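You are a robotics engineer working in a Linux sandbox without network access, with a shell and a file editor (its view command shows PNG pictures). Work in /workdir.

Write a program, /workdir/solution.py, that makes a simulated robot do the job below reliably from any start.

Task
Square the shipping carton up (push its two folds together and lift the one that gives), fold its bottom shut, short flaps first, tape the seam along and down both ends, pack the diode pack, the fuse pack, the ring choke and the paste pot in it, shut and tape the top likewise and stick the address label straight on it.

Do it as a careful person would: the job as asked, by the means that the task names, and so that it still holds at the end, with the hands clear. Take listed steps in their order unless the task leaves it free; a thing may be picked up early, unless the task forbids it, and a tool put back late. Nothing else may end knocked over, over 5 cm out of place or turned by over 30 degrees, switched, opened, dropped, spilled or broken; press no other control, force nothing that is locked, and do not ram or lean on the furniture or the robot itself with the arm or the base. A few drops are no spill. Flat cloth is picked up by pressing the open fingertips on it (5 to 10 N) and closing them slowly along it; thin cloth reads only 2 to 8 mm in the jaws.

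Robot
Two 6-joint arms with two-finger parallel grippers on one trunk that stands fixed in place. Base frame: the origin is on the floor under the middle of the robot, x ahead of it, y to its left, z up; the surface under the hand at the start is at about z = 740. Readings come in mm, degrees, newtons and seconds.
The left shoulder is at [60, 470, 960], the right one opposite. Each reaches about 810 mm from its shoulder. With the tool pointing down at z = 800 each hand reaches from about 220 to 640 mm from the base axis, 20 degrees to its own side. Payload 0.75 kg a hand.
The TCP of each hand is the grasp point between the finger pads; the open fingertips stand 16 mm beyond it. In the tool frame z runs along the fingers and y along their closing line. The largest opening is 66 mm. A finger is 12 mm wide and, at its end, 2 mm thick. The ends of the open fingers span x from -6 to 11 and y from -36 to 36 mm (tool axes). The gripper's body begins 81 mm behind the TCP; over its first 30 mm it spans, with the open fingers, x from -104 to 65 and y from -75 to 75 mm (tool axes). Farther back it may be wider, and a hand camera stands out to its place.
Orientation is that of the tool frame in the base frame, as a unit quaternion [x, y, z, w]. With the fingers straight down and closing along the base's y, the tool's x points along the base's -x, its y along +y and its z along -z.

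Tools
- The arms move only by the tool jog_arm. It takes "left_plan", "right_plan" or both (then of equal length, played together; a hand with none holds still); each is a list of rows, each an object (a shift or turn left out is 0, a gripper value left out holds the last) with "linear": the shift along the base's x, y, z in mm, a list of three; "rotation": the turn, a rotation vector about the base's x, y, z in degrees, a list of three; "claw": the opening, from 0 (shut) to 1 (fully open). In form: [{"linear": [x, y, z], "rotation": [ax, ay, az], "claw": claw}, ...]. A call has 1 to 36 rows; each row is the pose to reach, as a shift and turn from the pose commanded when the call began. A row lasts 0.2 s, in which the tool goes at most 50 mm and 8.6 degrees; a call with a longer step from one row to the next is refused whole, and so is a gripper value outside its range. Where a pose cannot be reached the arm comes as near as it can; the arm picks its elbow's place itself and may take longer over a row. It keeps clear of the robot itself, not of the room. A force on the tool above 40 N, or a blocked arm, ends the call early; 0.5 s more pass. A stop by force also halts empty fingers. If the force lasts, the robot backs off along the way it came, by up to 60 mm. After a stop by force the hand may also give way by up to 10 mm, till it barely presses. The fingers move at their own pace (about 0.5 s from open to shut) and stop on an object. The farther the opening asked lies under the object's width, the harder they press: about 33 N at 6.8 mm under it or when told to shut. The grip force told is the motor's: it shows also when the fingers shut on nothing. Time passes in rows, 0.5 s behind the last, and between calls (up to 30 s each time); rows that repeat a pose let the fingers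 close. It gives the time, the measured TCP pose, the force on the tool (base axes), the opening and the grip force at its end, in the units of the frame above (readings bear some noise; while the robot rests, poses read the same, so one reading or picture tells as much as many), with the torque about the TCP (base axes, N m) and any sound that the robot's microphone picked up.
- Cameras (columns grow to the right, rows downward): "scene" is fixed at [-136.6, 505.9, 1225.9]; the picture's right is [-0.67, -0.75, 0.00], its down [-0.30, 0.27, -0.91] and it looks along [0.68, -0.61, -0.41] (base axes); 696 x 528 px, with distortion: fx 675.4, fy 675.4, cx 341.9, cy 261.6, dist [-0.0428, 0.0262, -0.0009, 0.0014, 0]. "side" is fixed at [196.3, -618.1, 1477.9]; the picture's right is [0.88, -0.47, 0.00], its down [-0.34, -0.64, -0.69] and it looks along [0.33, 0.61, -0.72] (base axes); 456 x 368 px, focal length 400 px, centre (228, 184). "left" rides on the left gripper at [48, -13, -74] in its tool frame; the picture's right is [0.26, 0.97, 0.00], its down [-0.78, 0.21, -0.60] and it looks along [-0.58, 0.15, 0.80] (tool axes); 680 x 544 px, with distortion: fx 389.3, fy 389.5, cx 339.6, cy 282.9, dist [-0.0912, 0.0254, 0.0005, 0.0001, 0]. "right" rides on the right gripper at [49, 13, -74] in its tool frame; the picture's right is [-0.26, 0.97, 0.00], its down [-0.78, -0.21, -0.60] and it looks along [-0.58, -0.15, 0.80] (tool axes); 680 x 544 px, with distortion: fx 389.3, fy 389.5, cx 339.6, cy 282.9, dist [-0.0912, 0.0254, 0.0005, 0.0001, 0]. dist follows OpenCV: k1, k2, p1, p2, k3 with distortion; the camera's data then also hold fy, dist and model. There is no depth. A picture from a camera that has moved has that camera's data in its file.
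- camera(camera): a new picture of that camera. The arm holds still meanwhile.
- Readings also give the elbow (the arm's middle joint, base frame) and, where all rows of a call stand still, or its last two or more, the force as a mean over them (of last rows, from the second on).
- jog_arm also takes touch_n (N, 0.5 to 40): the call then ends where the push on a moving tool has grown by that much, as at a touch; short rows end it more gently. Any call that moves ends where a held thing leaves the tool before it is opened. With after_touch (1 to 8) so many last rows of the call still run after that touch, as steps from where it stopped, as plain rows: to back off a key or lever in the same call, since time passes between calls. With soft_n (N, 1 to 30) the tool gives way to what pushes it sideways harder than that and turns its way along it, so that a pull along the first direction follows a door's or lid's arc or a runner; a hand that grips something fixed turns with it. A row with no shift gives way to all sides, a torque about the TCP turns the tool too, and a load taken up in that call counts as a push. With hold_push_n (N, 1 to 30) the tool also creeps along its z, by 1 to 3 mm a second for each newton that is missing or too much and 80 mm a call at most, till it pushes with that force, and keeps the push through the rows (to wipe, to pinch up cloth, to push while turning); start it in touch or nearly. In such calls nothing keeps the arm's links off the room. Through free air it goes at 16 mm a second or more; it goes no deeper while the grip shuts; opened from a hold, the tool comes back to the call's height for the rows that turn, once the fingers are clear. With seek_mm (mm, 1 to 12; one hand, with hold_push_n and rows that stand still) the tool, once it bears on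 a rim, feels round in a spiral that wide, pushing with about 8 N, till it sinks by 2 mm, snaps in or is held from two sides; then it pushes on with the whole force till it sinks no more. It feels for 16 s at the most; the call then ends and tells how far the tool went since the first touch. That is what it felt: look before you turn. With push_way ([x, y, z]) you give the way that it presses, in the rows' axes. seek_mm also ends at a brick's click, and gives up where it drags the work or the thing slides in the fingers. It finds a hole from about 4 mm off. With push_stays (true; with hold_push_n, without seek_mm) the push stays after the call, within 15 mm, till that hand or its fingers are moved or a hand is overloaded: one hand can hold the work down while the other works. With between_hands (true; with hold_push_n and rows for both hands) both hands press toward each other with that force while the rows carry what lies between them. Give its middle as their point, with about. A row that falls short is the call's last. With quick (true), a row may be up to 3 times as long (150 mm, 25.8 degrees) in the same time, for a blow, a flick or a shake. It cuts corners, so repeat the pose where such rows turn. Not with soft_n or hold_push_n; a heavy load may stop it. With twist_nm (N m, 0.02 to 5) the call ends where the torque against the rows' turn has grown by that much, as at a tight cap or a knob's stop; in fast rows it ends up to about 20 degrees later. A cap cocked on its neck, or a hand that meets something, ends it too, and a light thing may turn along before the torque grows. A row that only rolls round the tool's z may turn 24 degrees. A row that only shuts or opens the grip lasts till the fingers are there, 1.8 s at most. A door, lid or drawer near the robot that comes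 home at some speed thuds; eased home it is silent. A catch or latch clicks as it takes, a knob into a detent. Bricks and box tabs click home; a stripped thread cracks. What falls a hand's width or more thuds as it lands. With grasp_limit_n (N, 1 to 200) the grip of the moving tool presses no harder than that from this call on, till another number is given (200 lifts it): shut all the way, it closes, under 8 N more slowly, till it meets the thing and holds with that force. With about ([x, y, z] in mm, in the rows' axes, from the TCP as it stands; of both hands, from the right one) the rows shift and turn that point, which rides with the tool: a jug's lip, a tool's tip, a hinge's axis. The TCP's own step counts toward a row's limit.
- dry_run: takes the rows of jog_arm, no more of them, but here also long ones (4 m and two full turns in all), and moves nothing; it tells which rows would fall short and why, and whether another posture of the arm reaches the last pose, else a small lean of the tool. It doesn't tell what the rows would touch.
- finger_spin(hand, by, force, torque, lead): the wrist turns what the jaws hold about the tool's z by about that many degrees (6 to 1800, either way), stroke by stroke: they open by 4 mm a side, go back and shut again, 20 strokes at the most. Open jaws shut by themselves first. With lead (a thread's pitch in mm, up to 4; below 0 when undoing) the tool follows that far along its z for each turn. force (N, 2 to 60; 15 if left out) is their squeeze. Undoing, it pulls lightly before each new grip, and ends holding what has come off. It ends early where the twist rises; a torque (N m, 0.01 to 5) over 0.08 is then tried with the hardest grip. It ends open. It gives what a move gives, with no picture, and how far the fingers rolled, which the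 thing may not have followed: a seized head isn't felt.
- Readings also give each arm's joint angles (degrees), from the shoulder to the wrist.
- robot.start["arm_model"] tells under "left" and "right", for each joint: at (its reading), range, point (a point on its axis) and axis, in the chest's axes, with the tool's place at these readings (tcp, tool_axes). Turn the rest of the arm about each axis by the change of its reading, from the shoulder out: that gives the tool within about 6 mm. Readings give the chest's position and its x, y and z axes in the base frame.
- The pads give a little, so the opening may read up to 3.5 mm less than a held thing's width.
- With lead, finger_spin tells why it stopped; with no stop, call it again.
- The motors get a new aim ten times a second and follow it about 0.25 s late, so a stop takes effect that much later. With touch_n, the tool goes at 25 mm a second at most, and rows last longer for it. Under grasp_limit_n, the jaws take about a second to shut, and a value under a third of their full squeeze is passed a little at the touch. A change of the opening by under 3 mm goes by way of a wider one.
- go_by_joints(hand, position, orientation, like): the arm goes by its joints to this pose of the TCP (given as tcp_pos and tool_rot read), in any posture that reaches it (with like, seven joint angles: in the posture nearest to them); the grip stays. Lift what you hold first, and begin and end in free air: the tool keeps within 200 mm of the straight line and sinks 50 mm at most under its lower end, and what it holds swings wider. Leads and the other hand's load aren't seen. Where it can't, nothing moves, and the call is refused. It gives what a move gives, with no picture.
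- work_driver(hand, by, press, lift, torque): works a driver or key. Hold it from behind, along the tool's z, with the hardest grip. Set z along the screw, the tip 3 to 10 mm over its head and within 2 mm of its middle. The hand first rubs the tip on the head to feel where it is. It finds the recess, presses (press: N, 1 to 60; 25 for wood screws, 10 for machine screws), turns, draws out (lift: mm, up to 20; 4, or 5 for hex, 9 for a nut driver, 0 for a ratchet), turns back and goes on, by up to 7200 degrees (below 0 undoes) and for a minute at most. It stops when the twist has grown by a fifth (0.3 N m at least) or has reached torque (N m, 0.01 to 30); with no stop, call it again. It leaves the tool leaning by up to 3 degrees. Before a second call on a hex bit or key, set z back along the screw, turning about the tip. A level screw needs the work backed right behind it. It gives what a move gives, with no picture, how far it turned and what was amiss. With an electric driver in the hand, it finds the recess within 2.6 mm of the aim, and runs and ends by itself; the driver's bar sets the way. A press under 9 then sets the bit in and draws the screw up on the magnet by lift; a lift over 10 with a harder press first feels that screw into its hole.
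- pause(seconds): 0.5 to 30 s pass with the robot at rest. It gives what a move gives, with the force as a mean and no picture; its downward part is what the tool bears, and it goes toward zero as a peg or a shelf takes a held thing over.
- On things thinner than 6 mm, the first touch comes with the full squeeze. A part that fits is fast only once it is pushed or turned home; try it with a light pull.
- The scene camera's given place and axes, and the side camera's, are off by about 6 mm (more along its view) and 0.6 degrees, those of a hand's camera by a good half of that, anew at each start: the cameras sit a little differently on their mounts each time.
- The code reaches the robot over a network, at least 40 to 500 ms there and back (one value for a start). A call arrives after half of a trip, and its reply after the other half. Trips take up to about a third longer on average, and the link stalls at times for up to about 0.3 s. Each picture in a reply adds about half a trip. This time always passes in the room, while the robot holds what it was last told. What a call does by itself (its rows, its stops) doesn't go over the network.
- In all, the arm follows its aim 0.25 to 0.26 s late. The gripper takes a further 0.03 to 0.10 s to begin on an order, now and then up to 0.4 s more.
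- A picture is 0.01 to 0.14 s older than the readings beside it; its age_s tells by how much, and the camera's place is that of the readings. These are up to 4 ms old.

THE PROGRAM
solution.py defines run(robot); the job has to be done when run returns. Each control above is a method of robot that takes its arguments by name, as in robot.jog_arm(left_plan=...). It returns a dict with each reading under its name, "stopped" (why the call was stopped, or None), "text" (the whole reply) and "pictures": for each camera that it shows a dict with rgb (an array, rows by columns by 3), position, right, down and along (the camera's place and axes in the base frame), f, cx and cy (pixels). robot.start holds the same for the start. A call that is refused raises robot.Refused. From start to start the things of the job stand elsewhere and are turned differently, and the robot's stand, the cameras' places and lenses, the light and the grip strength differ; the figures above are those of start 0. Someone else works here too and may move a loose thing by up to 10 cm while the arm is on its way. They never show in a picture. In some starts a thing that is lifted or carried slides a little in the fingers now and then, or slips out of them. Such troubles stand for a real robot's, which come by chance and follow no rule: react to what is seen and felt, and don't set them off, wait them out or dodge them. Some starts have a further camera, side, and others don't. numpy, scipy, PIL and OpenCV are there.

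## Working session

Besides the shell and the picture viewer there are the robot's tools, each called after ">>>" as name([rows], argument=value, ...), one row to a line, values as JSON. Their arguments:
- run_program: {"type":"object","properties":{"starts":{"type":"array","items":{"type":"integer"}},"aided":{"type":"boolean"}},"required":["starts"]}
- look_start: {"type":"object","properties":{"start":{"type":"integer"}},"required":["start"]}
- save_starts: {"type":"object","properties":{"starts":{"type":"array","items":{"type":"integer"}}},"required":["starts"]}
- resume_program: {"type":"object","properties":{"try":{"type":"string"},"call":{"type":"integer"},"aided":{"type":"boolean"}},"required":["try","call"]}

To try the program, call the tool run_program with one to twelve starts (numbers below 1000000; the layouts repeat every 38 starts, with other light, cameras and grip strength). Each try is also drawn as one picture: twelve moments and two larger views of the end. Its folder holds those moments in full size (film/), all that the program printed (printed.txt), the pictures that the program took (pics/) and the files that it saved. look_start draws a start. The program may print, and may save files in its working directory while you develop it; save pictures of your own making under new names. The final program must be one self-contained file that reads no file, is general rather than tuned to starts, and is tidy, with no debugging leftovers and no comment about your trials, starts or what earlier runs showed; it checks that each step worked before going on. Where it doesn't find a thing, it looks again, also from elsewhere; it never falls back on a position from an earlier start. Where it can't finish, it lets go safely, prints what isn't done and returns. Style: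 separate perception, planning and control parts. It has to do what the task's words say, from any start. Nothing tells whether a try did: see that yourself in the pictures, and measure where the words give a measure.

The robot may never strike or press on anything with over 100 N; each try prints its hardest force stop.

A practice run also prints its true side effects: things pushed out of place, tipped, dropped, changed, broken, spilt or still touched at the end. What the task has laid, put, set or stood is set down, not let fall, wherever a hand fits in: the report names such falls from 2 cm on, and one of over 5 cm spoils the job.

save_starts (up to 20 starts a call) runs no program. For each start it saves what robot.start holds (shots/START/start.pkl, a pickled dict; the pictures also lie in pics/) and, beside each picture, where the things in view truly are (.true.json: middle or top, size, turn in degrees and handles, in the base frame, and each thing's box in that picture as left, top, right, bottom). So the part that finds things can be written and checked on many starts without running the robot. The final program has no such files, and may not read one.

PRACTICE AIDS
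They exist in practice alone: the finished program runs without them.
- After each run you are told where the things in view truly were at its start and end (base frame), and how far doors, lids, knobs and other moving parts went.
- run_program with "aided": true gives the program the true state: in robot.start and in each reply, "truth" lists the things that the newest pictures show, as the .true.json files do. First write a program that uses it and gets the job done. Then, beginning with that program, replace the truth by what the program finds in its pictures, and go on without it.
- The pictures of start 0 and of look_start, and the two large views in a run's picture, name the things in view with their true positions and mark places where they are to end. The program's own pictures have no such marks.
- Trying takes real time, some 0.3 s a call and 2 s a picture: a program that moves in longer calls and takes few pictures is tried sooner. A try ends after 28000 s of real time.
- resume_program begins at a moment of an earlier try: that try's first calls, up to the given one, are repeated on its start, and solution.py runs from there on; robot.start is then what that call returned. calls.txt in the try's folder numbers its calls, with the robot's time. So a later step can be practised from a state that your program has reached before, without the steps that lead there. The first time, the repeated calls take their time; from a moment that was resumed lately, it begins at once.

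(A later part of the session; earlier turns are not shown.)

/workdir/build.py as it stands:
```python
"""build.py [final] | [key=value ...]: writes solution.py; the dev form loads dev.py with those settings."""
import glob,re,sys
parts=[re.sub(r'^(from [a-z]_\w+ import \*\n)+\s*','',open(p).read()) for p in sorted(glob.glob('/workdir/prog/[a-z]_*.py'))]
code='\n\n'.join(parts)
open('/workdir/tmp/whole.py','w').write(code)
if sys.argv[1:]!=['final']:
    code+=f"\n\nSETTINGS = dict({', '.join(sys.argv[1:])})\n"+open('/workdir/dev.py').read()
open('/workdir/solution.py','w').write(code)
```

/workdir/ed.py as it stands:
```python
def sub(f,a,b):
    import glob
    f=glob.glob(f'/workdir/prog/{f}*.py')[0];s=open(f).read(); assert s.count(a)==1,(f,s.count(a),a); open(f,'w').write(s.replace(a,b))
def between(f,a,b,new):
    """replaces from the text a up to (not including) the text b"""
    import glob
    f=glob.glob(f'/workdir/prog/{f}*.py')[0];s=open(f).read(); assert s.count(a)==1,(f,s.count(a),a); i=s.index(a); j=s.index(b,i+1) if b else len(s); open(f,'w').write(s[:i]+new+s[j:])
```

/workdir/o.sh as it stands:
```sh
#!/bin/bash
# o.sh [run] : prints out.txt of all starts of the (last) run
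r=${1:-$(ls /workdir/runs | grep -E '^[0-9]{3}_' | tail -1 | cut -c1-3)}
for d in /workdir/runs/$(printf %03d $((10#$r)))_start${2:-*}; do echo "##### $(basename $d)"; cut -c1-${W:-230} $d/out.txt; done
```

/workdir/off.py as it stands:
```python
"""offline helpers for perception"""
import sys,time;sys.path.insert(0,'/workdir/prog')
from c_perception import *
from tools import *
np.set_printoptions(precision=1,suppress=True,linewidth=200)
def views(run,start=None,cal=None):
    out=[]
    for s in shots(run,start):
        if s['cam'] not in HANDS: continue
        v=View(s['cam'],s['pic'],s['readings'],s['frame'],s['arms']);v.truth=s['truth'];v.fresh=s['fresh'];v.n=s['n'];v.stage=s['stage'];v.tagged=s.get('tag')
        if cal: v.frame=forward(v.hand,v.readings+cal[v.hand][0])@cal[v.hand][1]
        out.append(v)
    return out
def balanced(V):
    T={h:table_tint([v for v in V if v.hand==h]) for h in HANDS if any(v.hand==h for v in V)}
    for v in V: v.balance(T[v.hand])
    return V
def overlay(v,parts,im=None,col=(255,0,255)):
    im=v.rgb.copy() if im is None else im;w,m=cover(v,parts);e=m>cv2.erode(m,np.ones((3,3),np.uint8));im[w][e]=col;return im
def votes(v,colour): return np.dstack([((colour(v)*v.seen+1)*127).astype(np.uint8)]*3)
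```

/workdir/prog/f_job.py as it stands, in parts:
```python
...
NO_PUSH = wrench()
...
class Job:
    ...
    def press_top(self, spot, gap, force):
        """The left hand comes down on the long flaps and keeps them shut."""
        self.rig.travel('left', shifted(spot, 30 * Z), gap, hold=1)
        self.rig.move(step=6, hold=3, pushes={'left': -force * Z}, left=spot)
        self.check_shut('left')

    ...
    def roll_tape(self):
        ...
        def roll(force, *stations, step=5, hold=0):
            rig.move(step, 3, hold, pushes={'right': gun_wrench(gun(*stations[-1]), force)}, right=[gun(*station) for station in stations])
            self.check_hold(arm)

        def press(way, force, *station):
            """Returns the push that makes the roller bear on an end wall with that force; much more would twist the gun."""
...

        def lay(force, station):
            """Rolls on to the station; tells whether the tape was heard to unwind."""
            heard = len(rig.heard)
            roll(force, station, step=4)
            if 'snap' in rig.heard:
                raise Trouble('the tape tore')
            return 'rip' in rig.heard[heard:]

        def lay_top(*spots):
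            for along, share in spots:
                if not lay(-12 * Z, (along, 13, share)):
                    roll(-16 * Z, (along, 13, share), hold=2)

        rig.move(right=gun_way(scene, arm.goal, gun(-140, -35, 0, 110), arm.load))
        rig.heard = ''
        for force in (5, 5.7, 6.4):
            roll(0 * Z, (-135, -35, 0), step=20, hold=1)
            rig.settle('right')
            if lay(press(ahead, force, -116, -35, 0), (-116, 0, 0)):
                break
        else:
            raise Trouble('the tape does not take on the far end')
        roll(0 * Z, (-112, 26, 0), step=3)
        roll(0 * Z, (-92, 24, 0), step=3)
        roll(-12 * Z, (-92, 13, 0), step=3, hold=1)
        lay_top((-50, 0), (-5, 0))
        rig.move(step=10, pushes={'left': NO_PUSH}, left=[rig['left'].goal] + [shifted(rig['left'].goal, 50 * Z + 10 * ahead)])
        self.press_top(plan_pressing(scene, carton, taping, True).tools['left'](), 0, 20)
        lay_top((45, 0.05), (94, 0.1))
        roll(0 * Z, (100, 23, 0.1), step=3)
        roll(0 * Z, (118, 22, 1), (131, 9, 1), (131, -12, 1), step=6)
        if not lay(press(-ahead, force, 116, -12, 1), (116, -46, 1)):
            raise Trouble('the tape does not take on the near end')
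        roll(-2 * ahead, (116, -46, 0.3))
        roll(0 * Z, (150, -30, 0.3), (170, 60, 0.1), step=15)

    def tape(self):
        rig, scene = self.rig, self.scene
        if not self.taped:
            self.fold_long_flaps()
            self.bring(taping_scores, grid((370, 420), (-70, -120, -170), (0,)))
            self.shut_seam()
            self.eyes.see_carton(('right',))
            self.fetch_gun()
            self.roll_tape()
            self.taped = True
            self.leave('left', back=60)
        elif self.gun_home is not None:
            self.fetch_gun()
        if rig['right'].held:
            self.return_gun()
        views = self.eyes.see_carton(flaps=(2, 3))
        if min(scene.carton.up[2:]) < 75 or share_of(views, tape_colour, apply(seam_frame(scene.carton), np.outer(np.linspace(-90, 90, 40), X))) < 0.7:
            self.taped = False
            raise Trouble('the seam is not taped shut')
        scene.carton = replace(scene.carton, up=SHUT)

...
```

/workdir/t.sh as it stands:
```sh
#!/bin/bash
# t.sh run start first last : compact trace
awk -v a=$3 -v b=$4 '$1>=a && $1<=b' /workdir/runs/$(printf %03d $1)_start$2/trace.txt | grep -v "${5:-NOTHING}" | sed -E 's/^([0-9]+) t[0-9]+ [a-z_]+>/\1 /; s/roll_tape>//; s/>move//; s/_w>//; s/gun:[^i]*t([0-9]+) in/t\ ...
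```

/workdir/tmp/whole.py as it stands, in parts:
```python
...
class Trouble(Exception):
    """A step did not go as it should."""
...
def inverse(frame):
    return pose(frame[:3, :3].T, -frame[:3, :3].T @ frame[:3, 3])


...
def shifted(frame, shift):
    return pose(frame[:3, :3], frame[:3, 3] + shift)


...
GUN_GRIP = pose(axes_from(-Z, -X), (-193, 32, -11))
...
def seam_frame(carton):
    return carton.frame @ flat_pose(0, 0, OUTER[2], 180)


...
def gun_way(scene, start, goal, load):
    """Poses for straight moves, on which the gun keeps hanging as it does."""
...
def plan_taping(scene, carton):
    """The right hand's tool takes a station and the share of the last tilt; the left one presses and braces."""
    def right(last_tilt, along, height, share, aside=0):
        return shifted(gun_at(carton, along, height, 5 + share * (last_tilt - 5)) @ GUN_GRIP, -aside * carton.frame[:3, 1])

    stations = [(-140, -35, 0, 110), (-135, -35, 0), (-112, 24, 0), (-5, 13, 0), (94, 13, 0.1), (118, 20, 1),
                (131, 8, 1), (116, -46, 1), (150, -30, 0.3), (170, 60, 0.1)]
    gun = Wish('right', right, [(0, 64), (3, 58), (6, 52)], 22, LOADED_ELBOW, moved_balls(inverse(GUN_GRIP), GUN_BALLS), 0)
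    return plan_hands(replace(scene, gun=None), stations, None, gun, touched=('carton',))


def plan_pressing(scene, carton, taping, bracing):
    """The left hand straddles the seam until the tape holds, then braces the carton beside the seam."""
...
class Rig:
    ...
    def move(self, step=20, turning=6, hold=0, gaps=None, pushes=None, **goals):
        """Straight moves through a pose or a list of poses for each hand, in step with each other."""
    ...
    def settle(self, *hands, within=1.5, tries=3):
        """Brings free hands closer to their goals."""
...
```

```bash
cd /workdir && ./o.sh; ./t.sh 61 0 226 330 'settle\|look' | sed -E 's/bbf=.*c\[/c[/' | cut -c1-170
```

```text
##### 061_start0
== 7 taping the bottom call 213 t558 real 0
224   see mine[ 409 -232  856]y-3 sk90 up[90 90 90 90] -> mine[ 406 -232  856]y-3 sk90 up[90 90 90 90] | true ftf=2 c[ 399 -241  856]y-3t90
263 !! ['heard: snap']
264 FAILED ("Trouble('the tape tore')", ['tape', 'roll_tape', 'lay_top', 'lay'])
== end call 264 t0 real 203 cpu 4
227 fetch_gun>travel |r [428 -489 825] e[-1 -1 2] F[1 0 4] g43.9/0 c[399 -241 856]y-3t90 t0 tool[-40 12 71] M-0.01
229 fetch_gun |r [427 -488 753] e[-3 0 -1] F[1 0 3] g43.9/0 ftf=2 c[399 -241 856]y-3t90 t0 tool[-41 11 0] M-0.06
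231 fetch_gun |r [433 -489 743] e[3 -1 1] F[-4 2 4] g43.9/0 ftf=2 c[399 -241 856]y-3t90 t0 tool[-36 13 -9] M-0.03
232 fetch_gun>close>stay |r [433 -489 743] e[4 0 1] F[-6 1 3] g20.9/33 ftf=2 c[399 -241 856]y-3t90 t1 tool[-36 12 -9] M-0.07
233 fetch_gun |r [451 -316 858] e[2 0 0] F[-12 -2 -3] g20.9/33 ftf=2 c[399 -241 856]y-3t90 t34 tool[-46 7 -9] M0.04
234 fetch_gun |r [536 -383 950] e[4 -1 1] F[-10 3 -1] g20.9/33 ftf=2 c[399 -241 856]y-3t90 t90 tool[-46 10 -19] M0.10
235 fetch_gun |r [537 -383 994] e[5 -1 0] F[2 0 -10] g20.9/33 ftf=2 c[399 -241 856]y-3t90 t91 tool[-45 10 -20] M0.12
236 move |r [564 -248 1072] e[4 2 4] F[-12 0 -2] g20.9/33 ftf=2 c[399 -241 856]y-3t90 t90 tool[-45 13 -20] M0.08
237 roll |r [563 -137 1071] e[3 3 4] F[-14 -4 -4] g20.9/33 ftf=2 c[399 -241 856]y-3t90 t90 tool[-45 15 -20] M0.06
241 press>roll |r [541 -139 1069] e[0 0 1] F[10 1 -9] g20.9/33 ftf=2 c[399 -241 856]y-3t90 t90 tool[-45 15 -20] M-0.66 heard: rip
242 press>roll |r [541 -139 1069] e[0 0 1] F[12 2 -8] g20.9/33 ftf=2 c[399 -241 856]y-3t90 t90 tool[-45 15 -20] M-0.74
243 press>roll |r [541 -139 1069] e[0 -1 1] F[18 2 -9] g20.9/33 ftf=2 c[399 -241 856]y-3t90 t90 tool[-45 15 -20] M-0.93
244 lay>roll |r [532 -127 1105] e[-9 12 2] F[2 2 -9] g20.8/33 ftf=2 c[399 -241 856]y-3t90 t91 tool[-45 14 -19] M0.11 heard: rip
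245 roll |r [536 -137 1131] e[-2 2 2] F[6 0 -10] g21.0/33 ftf=2 c[399 -241 856]y-3t90 t90 tool[-45 15 -20] M0.18
246 roll |r [519 -139 1127] e[2 -1 0] F[15 3 -5] g21.0/33 ftf=2 c[399 -241 856]y-3t90 t90 tool[-45 15 -19] M0.13
247 roll |r [517 -138 1107] e[0 0 -8] F[0 0 -1] g21.0/33 ftf=2 c[399 -241 856]y-3t90 t89 tool[-45 15 -19] M0.19
248 lay_top>lay>roll |r [476 -137 1107] e[1 -1 -9] F[13 3 -4] g21.0/33 ftf=2 c[399 -241 856]y-3t90 t89 tool[-45 15 -18] M0.07
250 lay_top>roll |r [475 -137 1107] e[0 -1 -9] F[12 3 -3] g21.0/33 c[399 -241 856]y-3t90 t89 tool[-44 15 -18] M0.15
252 lay_top>lay>roll |r [430 -134 1107] e[-1 0 -9] F[11 2 -5] g21.0/33 c[399 -241 856]y-3t90 t89 tool[-45 14 -17] M0.08
254 lay_top>roll |r [430 -135 1107] e[-1 -1 -8] F[6 3 -3] g21.0/33 c[399 -241 856]y-3t90 t89 tool[-45 15 -17] M0.10
256 move |l [350 -160 950] e[0 -3 -8] F[2 -6 -5] g65.9/0 btf=2 c[399 -239 856]y-3t90 t89 tool[-45 15 -17] M0.19
257 press_top>travel |l [405 -108 934] e[4 -1 -4] F[-4 5 2] g0.0/26 btf=2 c[399 -239 856]y-3t90 t89 tool[-45 15 -17] M0.13
258 press_top |l [401 -109 908] e[0 -1 -1] F[1 1 15] g0.0/25 c[399 -243 856]y-3t90 t89 tool[-45 15 -17] M0.16
259 lay_top>lay>roll |r [370 -132 1108] e[0 -1 -8] F[11 3 -6] g21.0/33 c[399 -242 856]y-3t90 t89 tool[-44 15 -17] M0.12
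261 lay_top>roll |r [369 -132 1107] e[-1 -1 -9] F[10 3 -5] g21.0/33 c[399 -242 856]y-3t90 t89 tool[-44 15 -17] M0.25
263 lay_top>lay>roll |r [310 -130 1109] e[-1 -1 -7] F[9 4 -6] g21.0/32 c[399 -242 856]y-3t90 t89 tool[-45 15 -16] M0.13 heard: snap
```

```bash
cd /workdir && python - <<'E'
from ed import *
between('f_','        def lay(force, station):','    def tape(self)','''        def lay(force, station):
            """Rolls on to the station; tells whether tape was heard to be laid."""
            heard = len(rig.heard)
            roll(force, station, step=4)
            if 'snap' in rig.heard:
                raise Trouble('the tape tore')
            return 'rip' in rig.heard[heard:]

        def lay_top(*spots):
            """The roller is aimed at the height where it rests, and lower if the tape does not stick."""
            for along, share in spots:
                height = (inverse(seam_frame(carton)) @ arm.tool @ inverse(GUN_GRIP))[2, 3]
                if not any(lay(-force * Z, (along, height, share)) for force in (13, 18, 23)):
                    raise Trouble('the tape does not stick to the flaps')

        rig.move(right=gun_way(scene, arm.goal, gun(-140, -40, 0, 110), arm.load))
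        rig.heard = ''
        for force in (4.8, 5.5, 6.2):
            roll(0 * Z, (-135, -40, 0), step=20, hold=1)
            rig.settle('right')
            if lay(press(ahead, force, -116, -40, 0), (-116, -8, 0)):
                break
        else:
            raise Trouble('the tape does not take on the far end')
        roll(0 * Z, (-119, -4, 0), (-114, 22, 0), (-92, 20, 0), step=4)
        roll(-13 * Z, (-92, 8, 0), step=3, hold=2)
        lay_top((-50, 0), (-5, 0))
        rig.move(step=10, pushes={'left': NO_PUSH}, left=[rig['left'].goal] + [shifted(rig['left'].goal, 50 * Z + 10 * ahead)])
        self.press_top(plan_pressing(scene, carton, taping, True).tools['left'](), 0, 20)
        lay_top((45, 0.05), (94, 0.1))
        roll(0 * Z, (100, 20, 0.1), step=3)
        roll(0 * Z, (118, 22, 1), (131, 9, 1), (131, -12, 1), step=6)
        if not lay(press(-ahead, force, 116, -12, 1), (116, -48, 1)) and not lay(press(-ahead, force + 1, 116, -48, 1), (116, -52, 1)):
            raise Trouble('the tape does not take on the near end')
        roll(-2 * ahead, (116, -48, 0.3))
        roll(0 * Z, (150, -30, 0.3), (170, 60, 0.1), step=15)

''')
sub('d_s','(-140, -35, 0, 110), (-135, -35, 0)','(-140, -40, 0, 110), (-135, -40, 0)')
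E
python build.py "resume=(54,7)" once=1 until=9 "snap=('lay_top','carry>move')" "cams=('scene',)"
```

```text
(no output)
```

>>> resume_program(try="054_start0", call=213, aided=true)

```text
start 0: the program ran to its end; ended at 739 s after 76 calls; force stops 0; side effects: none; picture: runs/062_start0/film.png
truly, at the start (base frame, mm): shipping carton middle [476.0, -103.0, 742.0], turned -80.0 degrees; diode pack middle [593.0, 246.0, 759.0], turned -83.0 degrees; shipping carton inside top [437.0, -110.0, 813.0], turned -80.0 degrees; fuse pack middle [604.0, 150.0, 760.0], turned -83.0 degrees; ring choke middle [517.0, 240.0, 756.0], turned -83.0 degrees; paste pot middle [528.0, 146.0, 760.0], turned -83.0 degrees; address label middle [344.0, 214.0, 815.0], turned -93.0 degrees; label feeder middle [370.0, 213.0, 777.0], turned -93.0 degrees; shipping carton left bottom flap middle [395.0, -87.0, 748.0], turned to 0.0 degrees (shut 90.0, open 0.0); shipping carton front bottom flap middle [396.0, -117.0, 742.0], turned to 0.0 degrees (shut 90.0, open 0.0); shipping carton left wall middle [471.0, -74.0, 748.0], turned to 2.0 degrees (shut 90.0, open 0.0); shipping carton back bottom flap middle [419.0, -255.0, 751.0], turned to 0.0 degrees (shut 90.0, open 0.0); goods tray middle [560.0, 200.0, 746.0], turned -83.0 degrees; shipping carton left top flap middle [548.0, -61.0, 748.0], turned to 0.0 degrees (shut 90.0, open 0.0); shipping carton right bottom flap middle [428.0, -284.0, 744.0], turned to -0.0 degrees (shut 90.0, open 0.0); shipping carton back wall middle [499.0, -241.0, 751.0], turned to 178.0 degrees (shut 90.0, open 0.0)
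truly, at the end (base frame, mm): shipping carton middle [404.0, -226.0, 856.0], turned 0.0 degrees; diode pack middle [593.0, 246.0, 759.0], turned -83.0 degrees; shipping carton inside top [404.0, -154.0, 896.0], turned 0.0 degrees; fuse pack middle [604.0, 150.0, 760.0], turned -83.0 degrees; paste pot middle [528.0, 146.0, 760.0], turned -83.0 degrees; address label middle [344.0, 214.0, 815.0], turned -93.0 degrees; shipping carton back wall middle [410.0, -83.0, 856.0], turned to 92.7 degrees (shut 90.0, open 0.0); shipping carton back top flap middle [410.0, -83.0, 775.0], turned to 1.5 degrees (shut 90.0, open 0.0); shipping carton front top flap middle [404.0, -226.0, 775.0], turned to 0.9 degrees (shut 90.0, open 0.0); shipping carton left wall middle [305.0, -155.0, 856.0], turned to 87.3 degrees (shut 90.0, open 0.0); shipping carton left top flap middle [305.0, -155.0, 779.0], turned to 0.0 degrees (shut 90.0, open 0.0); shipping carton back bottom flap middle [410.0, -118.0, 902.0], turned to 90.3 degrees (shut 90.0, open 0.0); shipping carton left bottom flap middle [341.0, -156.0, 898.0], turned to 89.9 degrees (shut 90.0, open 0.0); shipping carton front bottom flap middle [404.0, -190.0, 902.0], turned to 90.3 degrees (shut 90.0, open 0.0); shipping carton right bottom flap middle [473.0, -153.0, 898.0], turned to 89.9 degrees (shut 90.0, open 0.0); red tape gun middle [466.0, -468.0, 769.0], turned 15.0 degrees
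truly, parts that move: shipping carton left bottom flap turns from 90 (shut) to 0 (open) degrees: 0 at the start, 0 to 90 on the way, 89.9 at the end; shipping carton front bottom flap turns from 90 (shut) to 0 (open) degrees: 0 at the start, 0 to 90.4 on the way, 90.3 at the end; shipping carton left wall turns from 90 (shut) to 0 (open) degrees: 2 at the start, 2 to 87.3 on the way, 87.3 at the end; shipping carton back bottom flap turns from 90 (shut) to 0 (open) degrees: 0 at the start, 0 to 90.4 on the way, 90.3 at the end; shipping carton left top flap turns from 90 (shut) to 0 (open) degrees: 0 at the start, 0 to 0 on the way, 0 at the end; shipping carton right bottom flap turns from 90 (shut) to 0 (open) degrees: -0 at the start, -0 to 90 on the way, 89.9 at the end; shipping carton back wall turns from 90 (shut) to 0 (open) degrees: 178 at the start, 92.7 to 178 on the way, 92.7 at the end; shipping carton back top flap turns from 90 (shut) to 0 (open) degrees: 1.9 at the start, -0.3 to 2.7 on the way, 1.5 at the end
```

```bash
cd /workdir && ./o.sh; ./t.sh 62 0 236 350 'settle\|look' | sed -E 's/[bf][bt]f=.*c\[/c[/' | cut -c1-170
```

```text
##### 062_start0
== 7 taping the bottom call 213 t558 real 0
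223   see mine[ 409 -232  856]y-3 sk90 up[90 90 90 90] -> mine[ 406 -232  856]y-2 sk90 up[90 90 90 90] | true  c[ 399 -241  856]y-3t90
261 !! ['heard: rip, rip']
263 !! ['heard: rip, rip, rip']
272 !! ['heard: rip, rip']
273 !! ['heard: snap']
286   see mine[ 406 -232  856]y-2 sk90 up[90 90 90 90] -> mine[ 410 -219  856]y-0 sk90 up[90 90 92 92] | true btf=2 c[ 404 -226  856]y0t90
== 8 turning the carton over call 286 t0 real 318
286   carry [ 410. -147.] 0
289 FAILED ("Moved('the carton is not where it was seen')", ['turn_over', '_w', 'carry', 'approach', 'confirm_carton'])
== end call 289 t0 real 356 cpu 15
236 roll |r [564 -137 1067] e[4 1 4] F[-6 -1 -2] g21.5/33 c[399 -241 856]y-3t90 t95 tool[-47 15 -16] M0.13
239 press>roll |r [542 -139 1065] e[1 -1 2] F[18 4 -7] g21.5/33 c[399 -241 856]y-3t90 t95 tool[-46 16 -15] M-0.64
240 press>roll |r [542 -139 1065] e[1 -1 2] F[13 2 -9] g21.5/33 c[399 -241 856]y-3t90 t95 tool[-46 16 -15] M-0.71
241 press>roll |r [542 -139 1065] e[1 -1 2] F[15 2 -8] g21.5/33 c[399 -241 856]y-3t90 t95 tool[-47 16 -15] M-0.81
242 lay>roll |r [541 -137 1102] e[1 1 7] F[6 0 -8] g21.8/33 c[399 -241 856]y-3t90 t96 tool[-46 17 -15] M-0.49
243 roll |r [560 -140 1070] e[0 -1 7] F[-13 -2 -4] g21.6/33 c[399 -241 856]y-3t90 t95 tool[-47 15 -15] M0.07
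245 press>roll |r [542 -138 1058] e[2 0 -5] F[18 3 -9] g21.6/33 c[399 -241 856]y-3t90 t95 tool[-47 16 -15] M-0.66
246 press>roll |r [542 -139 1059] e[1 -1 -4] F[15 3 -8] g21.8/33 c[399 -241 856]y-3t90 t95 tool[-47 16 -14] M-0.82
247 press>roll |r [541 -139 1059] e[0 0 -4] F[11 2 -8] g22.0/34 c[399 -241 856]y-3t90 t95 tool[-47 17 -14] M-0.81
248 press>roll |r [541 -139 1059] e[0 0 -3] F[12 2 -7] g22.3/33 c[399 -241 856]y-3t90 t95 tool[-46 19 -14] M-0.90
249 press>roll |r [541 -138 1060] e[0 0 -3] F[16 1 -8] g22.8/34 c[399 -241 856]y-3t90 t95 tool[-46 19 -15] M-0.93
250 press>roll |r [539 -136 1060] e[-2 2 -3] F[17 2 -8] g21.9/33 c[399 -241 856]y-3t90 t93 tool[-46 20 -16] M-0.94
251 lay>roll |r [540 -135 1088] e[-1 3 -7] F[8 0 -11] g21.9/33 c[399 -241 856]y-3t90 t93 tool[-46 20 -16] M-0.89 heard: rip
252 roll |r [518 -136 1118] e[2 2 -5] F[16 4 -6] g20.8/33 c[399 -241 856]y-3t90 t92 tool[-48 16 -16] M0.11
253 roll |r [517 -137 1111] e[0 0 0] F[0 0 8] g20.8/33 c[399 -241 856]y-3t90 t92 tool[-48 16 -16] M0.20 heard: rip
254 lay_top><genexpr>>lay>roll |r [477 -139 1111] e[2 -3 0] F[11 2 5] g20.8/33 c[399 -241 856]y-3t90 t92 tool[-48 15 -16] M-0.04 heard: rip
256 lay_top><genexpr>>lay>roll |r [430 -135 1111] e[0 -1 0] F[9 1 3] g20.8/33 c[399 -241 856]y-3t90 t91 tool[-48 16 -15] M-0.02 heard: rip
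258 move |l [351 -159 952] e[1 -1 -7] F[1 -3 -6] g65.9/0 c[399 -239 856]y-3t90 t91 tool[-48 16 -16] M0.02 heard: rip
259 press_top>travel |l [407 -106 934] e[6 1 -4] F[-1 1 4] g0.1/25 c[399 -239 856]y-3t90 t91 tool[-48 16 -15] M0.01
260 press_top |l [399 -107 907] e[-2 0 -1] F[-2 1 15] g0.1/26 c[399 -242 856]y-3t90 t91 tool[-48 16 -15] M-0.00
261 lay_top><genexpr>>lay>roll |r [371 -134 1110] e[1 -2 0] F[8 2 4] g20.8/33 c[399 -242 856]y-3t90 t91 tool[-48 15 -15] M-0.11 heard: rip, rip
263 lay_top><genexpr>>lay>roll |r [312 -130 1110] e[1 -1 0] F[7 2 4] g20.8/33 c[399 -242 856]y-3t90 t90 tool[-48 16 -14] M-0.15 heard: rip, rip, rip
265 roll |r [306 -129 1121] e[1 -1 -2] F[2 0 -10] g20.8/33 c[399 -242 856]y-3t90 t90 tool[-48 16 -14] M0.05
267 roll |r [118 -122 1003] e[0 -1 -4] F[-1 1 3] g20.8/33 c[399 -242 856]y-3t90 t86 tool[-46 18 -11] M0.41
268 press>roll |r [132 -121 1003] e[0 1 -4] F[-7 -4 -5] g20.9/33 c[399 -242 856]y-3t90 t86 tool[-46 16 -12] M0.66
269 press>roll |r [134 -122 1003] e[2 0 -4] F[-4 -3 -5] g21.1/33 c[399 -242 856]y-3t90 t87 tool[-46 16 -12] M0.84 heard: rip
270 press>roll |r [135 -122 1003] e[2 1 -4] F[-7 1 -4] g21.1/33 c[399 -242 856]y-3t90 t87 tool[-46 15 -13] M0.95
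271 press>roll |r [136 -122 1003] e[4 1 -4] F[-7 0 -8] g21.1/33 c[400 -242 856]y-3t90 t87 tool[-47 16 -13] M0.99
272 lay>roll |r [139 -124 968] e[6 -2 -3] F[-6 3 4] g21.2/33 c[405 -240 856]y-1t90 t87 tool[-47 15 -13] M0.80 heard: rip, rip
273 roll |r [249 -128 1049] e[1 -1 -1] F[-8 -2 -4] g21.4/33 c[405 -240 856]y-1t90 t88 tool[-47 14 -17] M0.38 heard: snap
274 roll |r [235 -127 1163] e[0 -1 -1] F[0 2 -8] g21.1/33 c[405 -240 856]y-1t90 t88 tool[-47 13 -17] M0.17
275 leave |l [386 -69 946] e[-2 -2 -4] F[8 -13 -3] g0.1/26 c[404 -226 856]y0t90 t88 tool[-48 13 -17] M0.19
276 return_gun |r [532 -383 995] e[0 -1 1] F[-10 3 -2] g21.1/33 c[404 -226 856]y0t90 t89 tool[-48 9 -21] M0.03
277 return_gun |r [455 -307 864] e[-1 -1 -1] F[14 4 -4] g20.6/33 c[404 -226 856]y0t90 t40 tool[-50 8 -7] M0.17
278 return_gun |r [429 -490 744] e[-1 -1 1] F[2 0 10] g19.7/33 c[404 -226 856]y0t90 t2 tool[-39 12 -10] M-0.08
279 return_gun>stay |r [428 -490 741] e[-1 -1 -2] F[-4 -1 7] g43.7/0 c[404 -226 856]y0t90 t0 tool[-39 10 -12] M0.07
280 return_gun>leave |r [430 -489 821] e[0 0 -2] F[0 0 -7] g43.5/0 c[404 -226 856]y0t90 t0 tool[-37 10 68] M-0.05
287 carry>approach>travel |l [325 -33 815] e[-1 -1 -1] F[-2 4 3] g0.1/26 c[404 -226 856]y0t90 
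288 carry>approach>travel |r [317 -269 803] e[-3 -3 -6] F[3 0 2] g0.0/26 c[404 -226 856]y0t90 
```

```bash
cd /workdir; python sv.py 62 0 280 290 0.8
```

```text
(no output)
```

View /workdir/tmp/a.png

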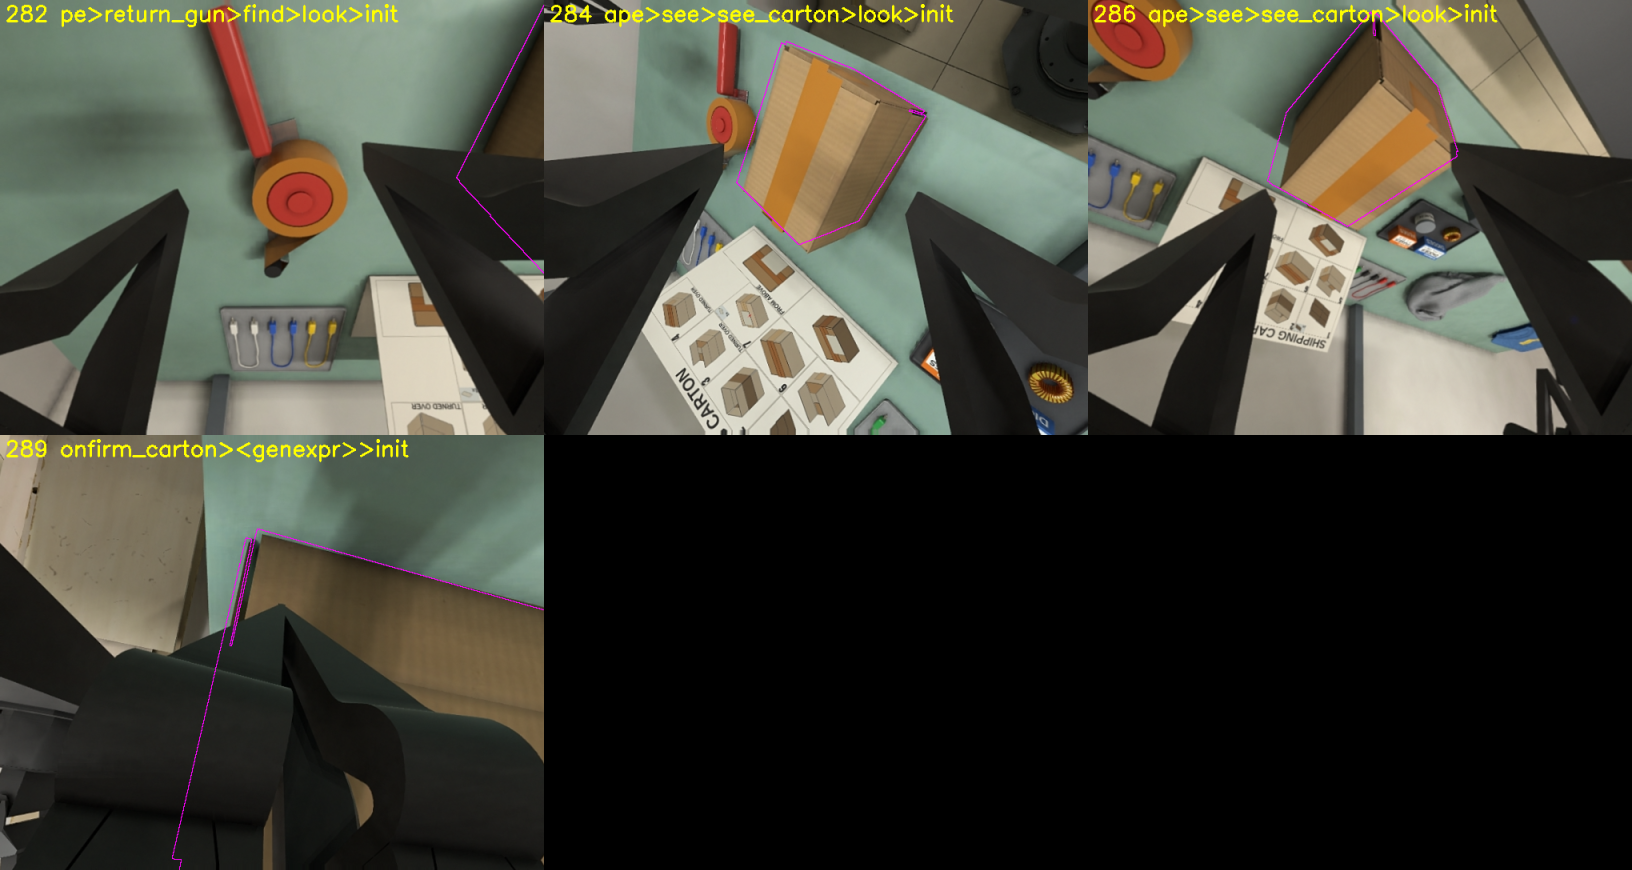

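```bash
cd /workdir && ls && wc -l prog/*
```

```text
ba1.py
ba2.py
ba3.py
ba4.py
build.py
cr.py
dev.py
dry.py
ed.py
fake.py
g1.py
g2.py
g3.py
g4.py
g5.py
g6.py
hull.py
o.sh
off.py
pics
prog
runs
shots
show.py
sn.py
solution.py
src
start0
sv.py
t.sh
tmp
tools.py
   211 prog/a_geometry.py
   256 prog/b_models.py
   410 prog/c_perception.py
   168 prog/d_planning.py
   656 prog/d_stages.py
   241 prog/e_control.py
   765 prog/f_job.py
  2707 total
```

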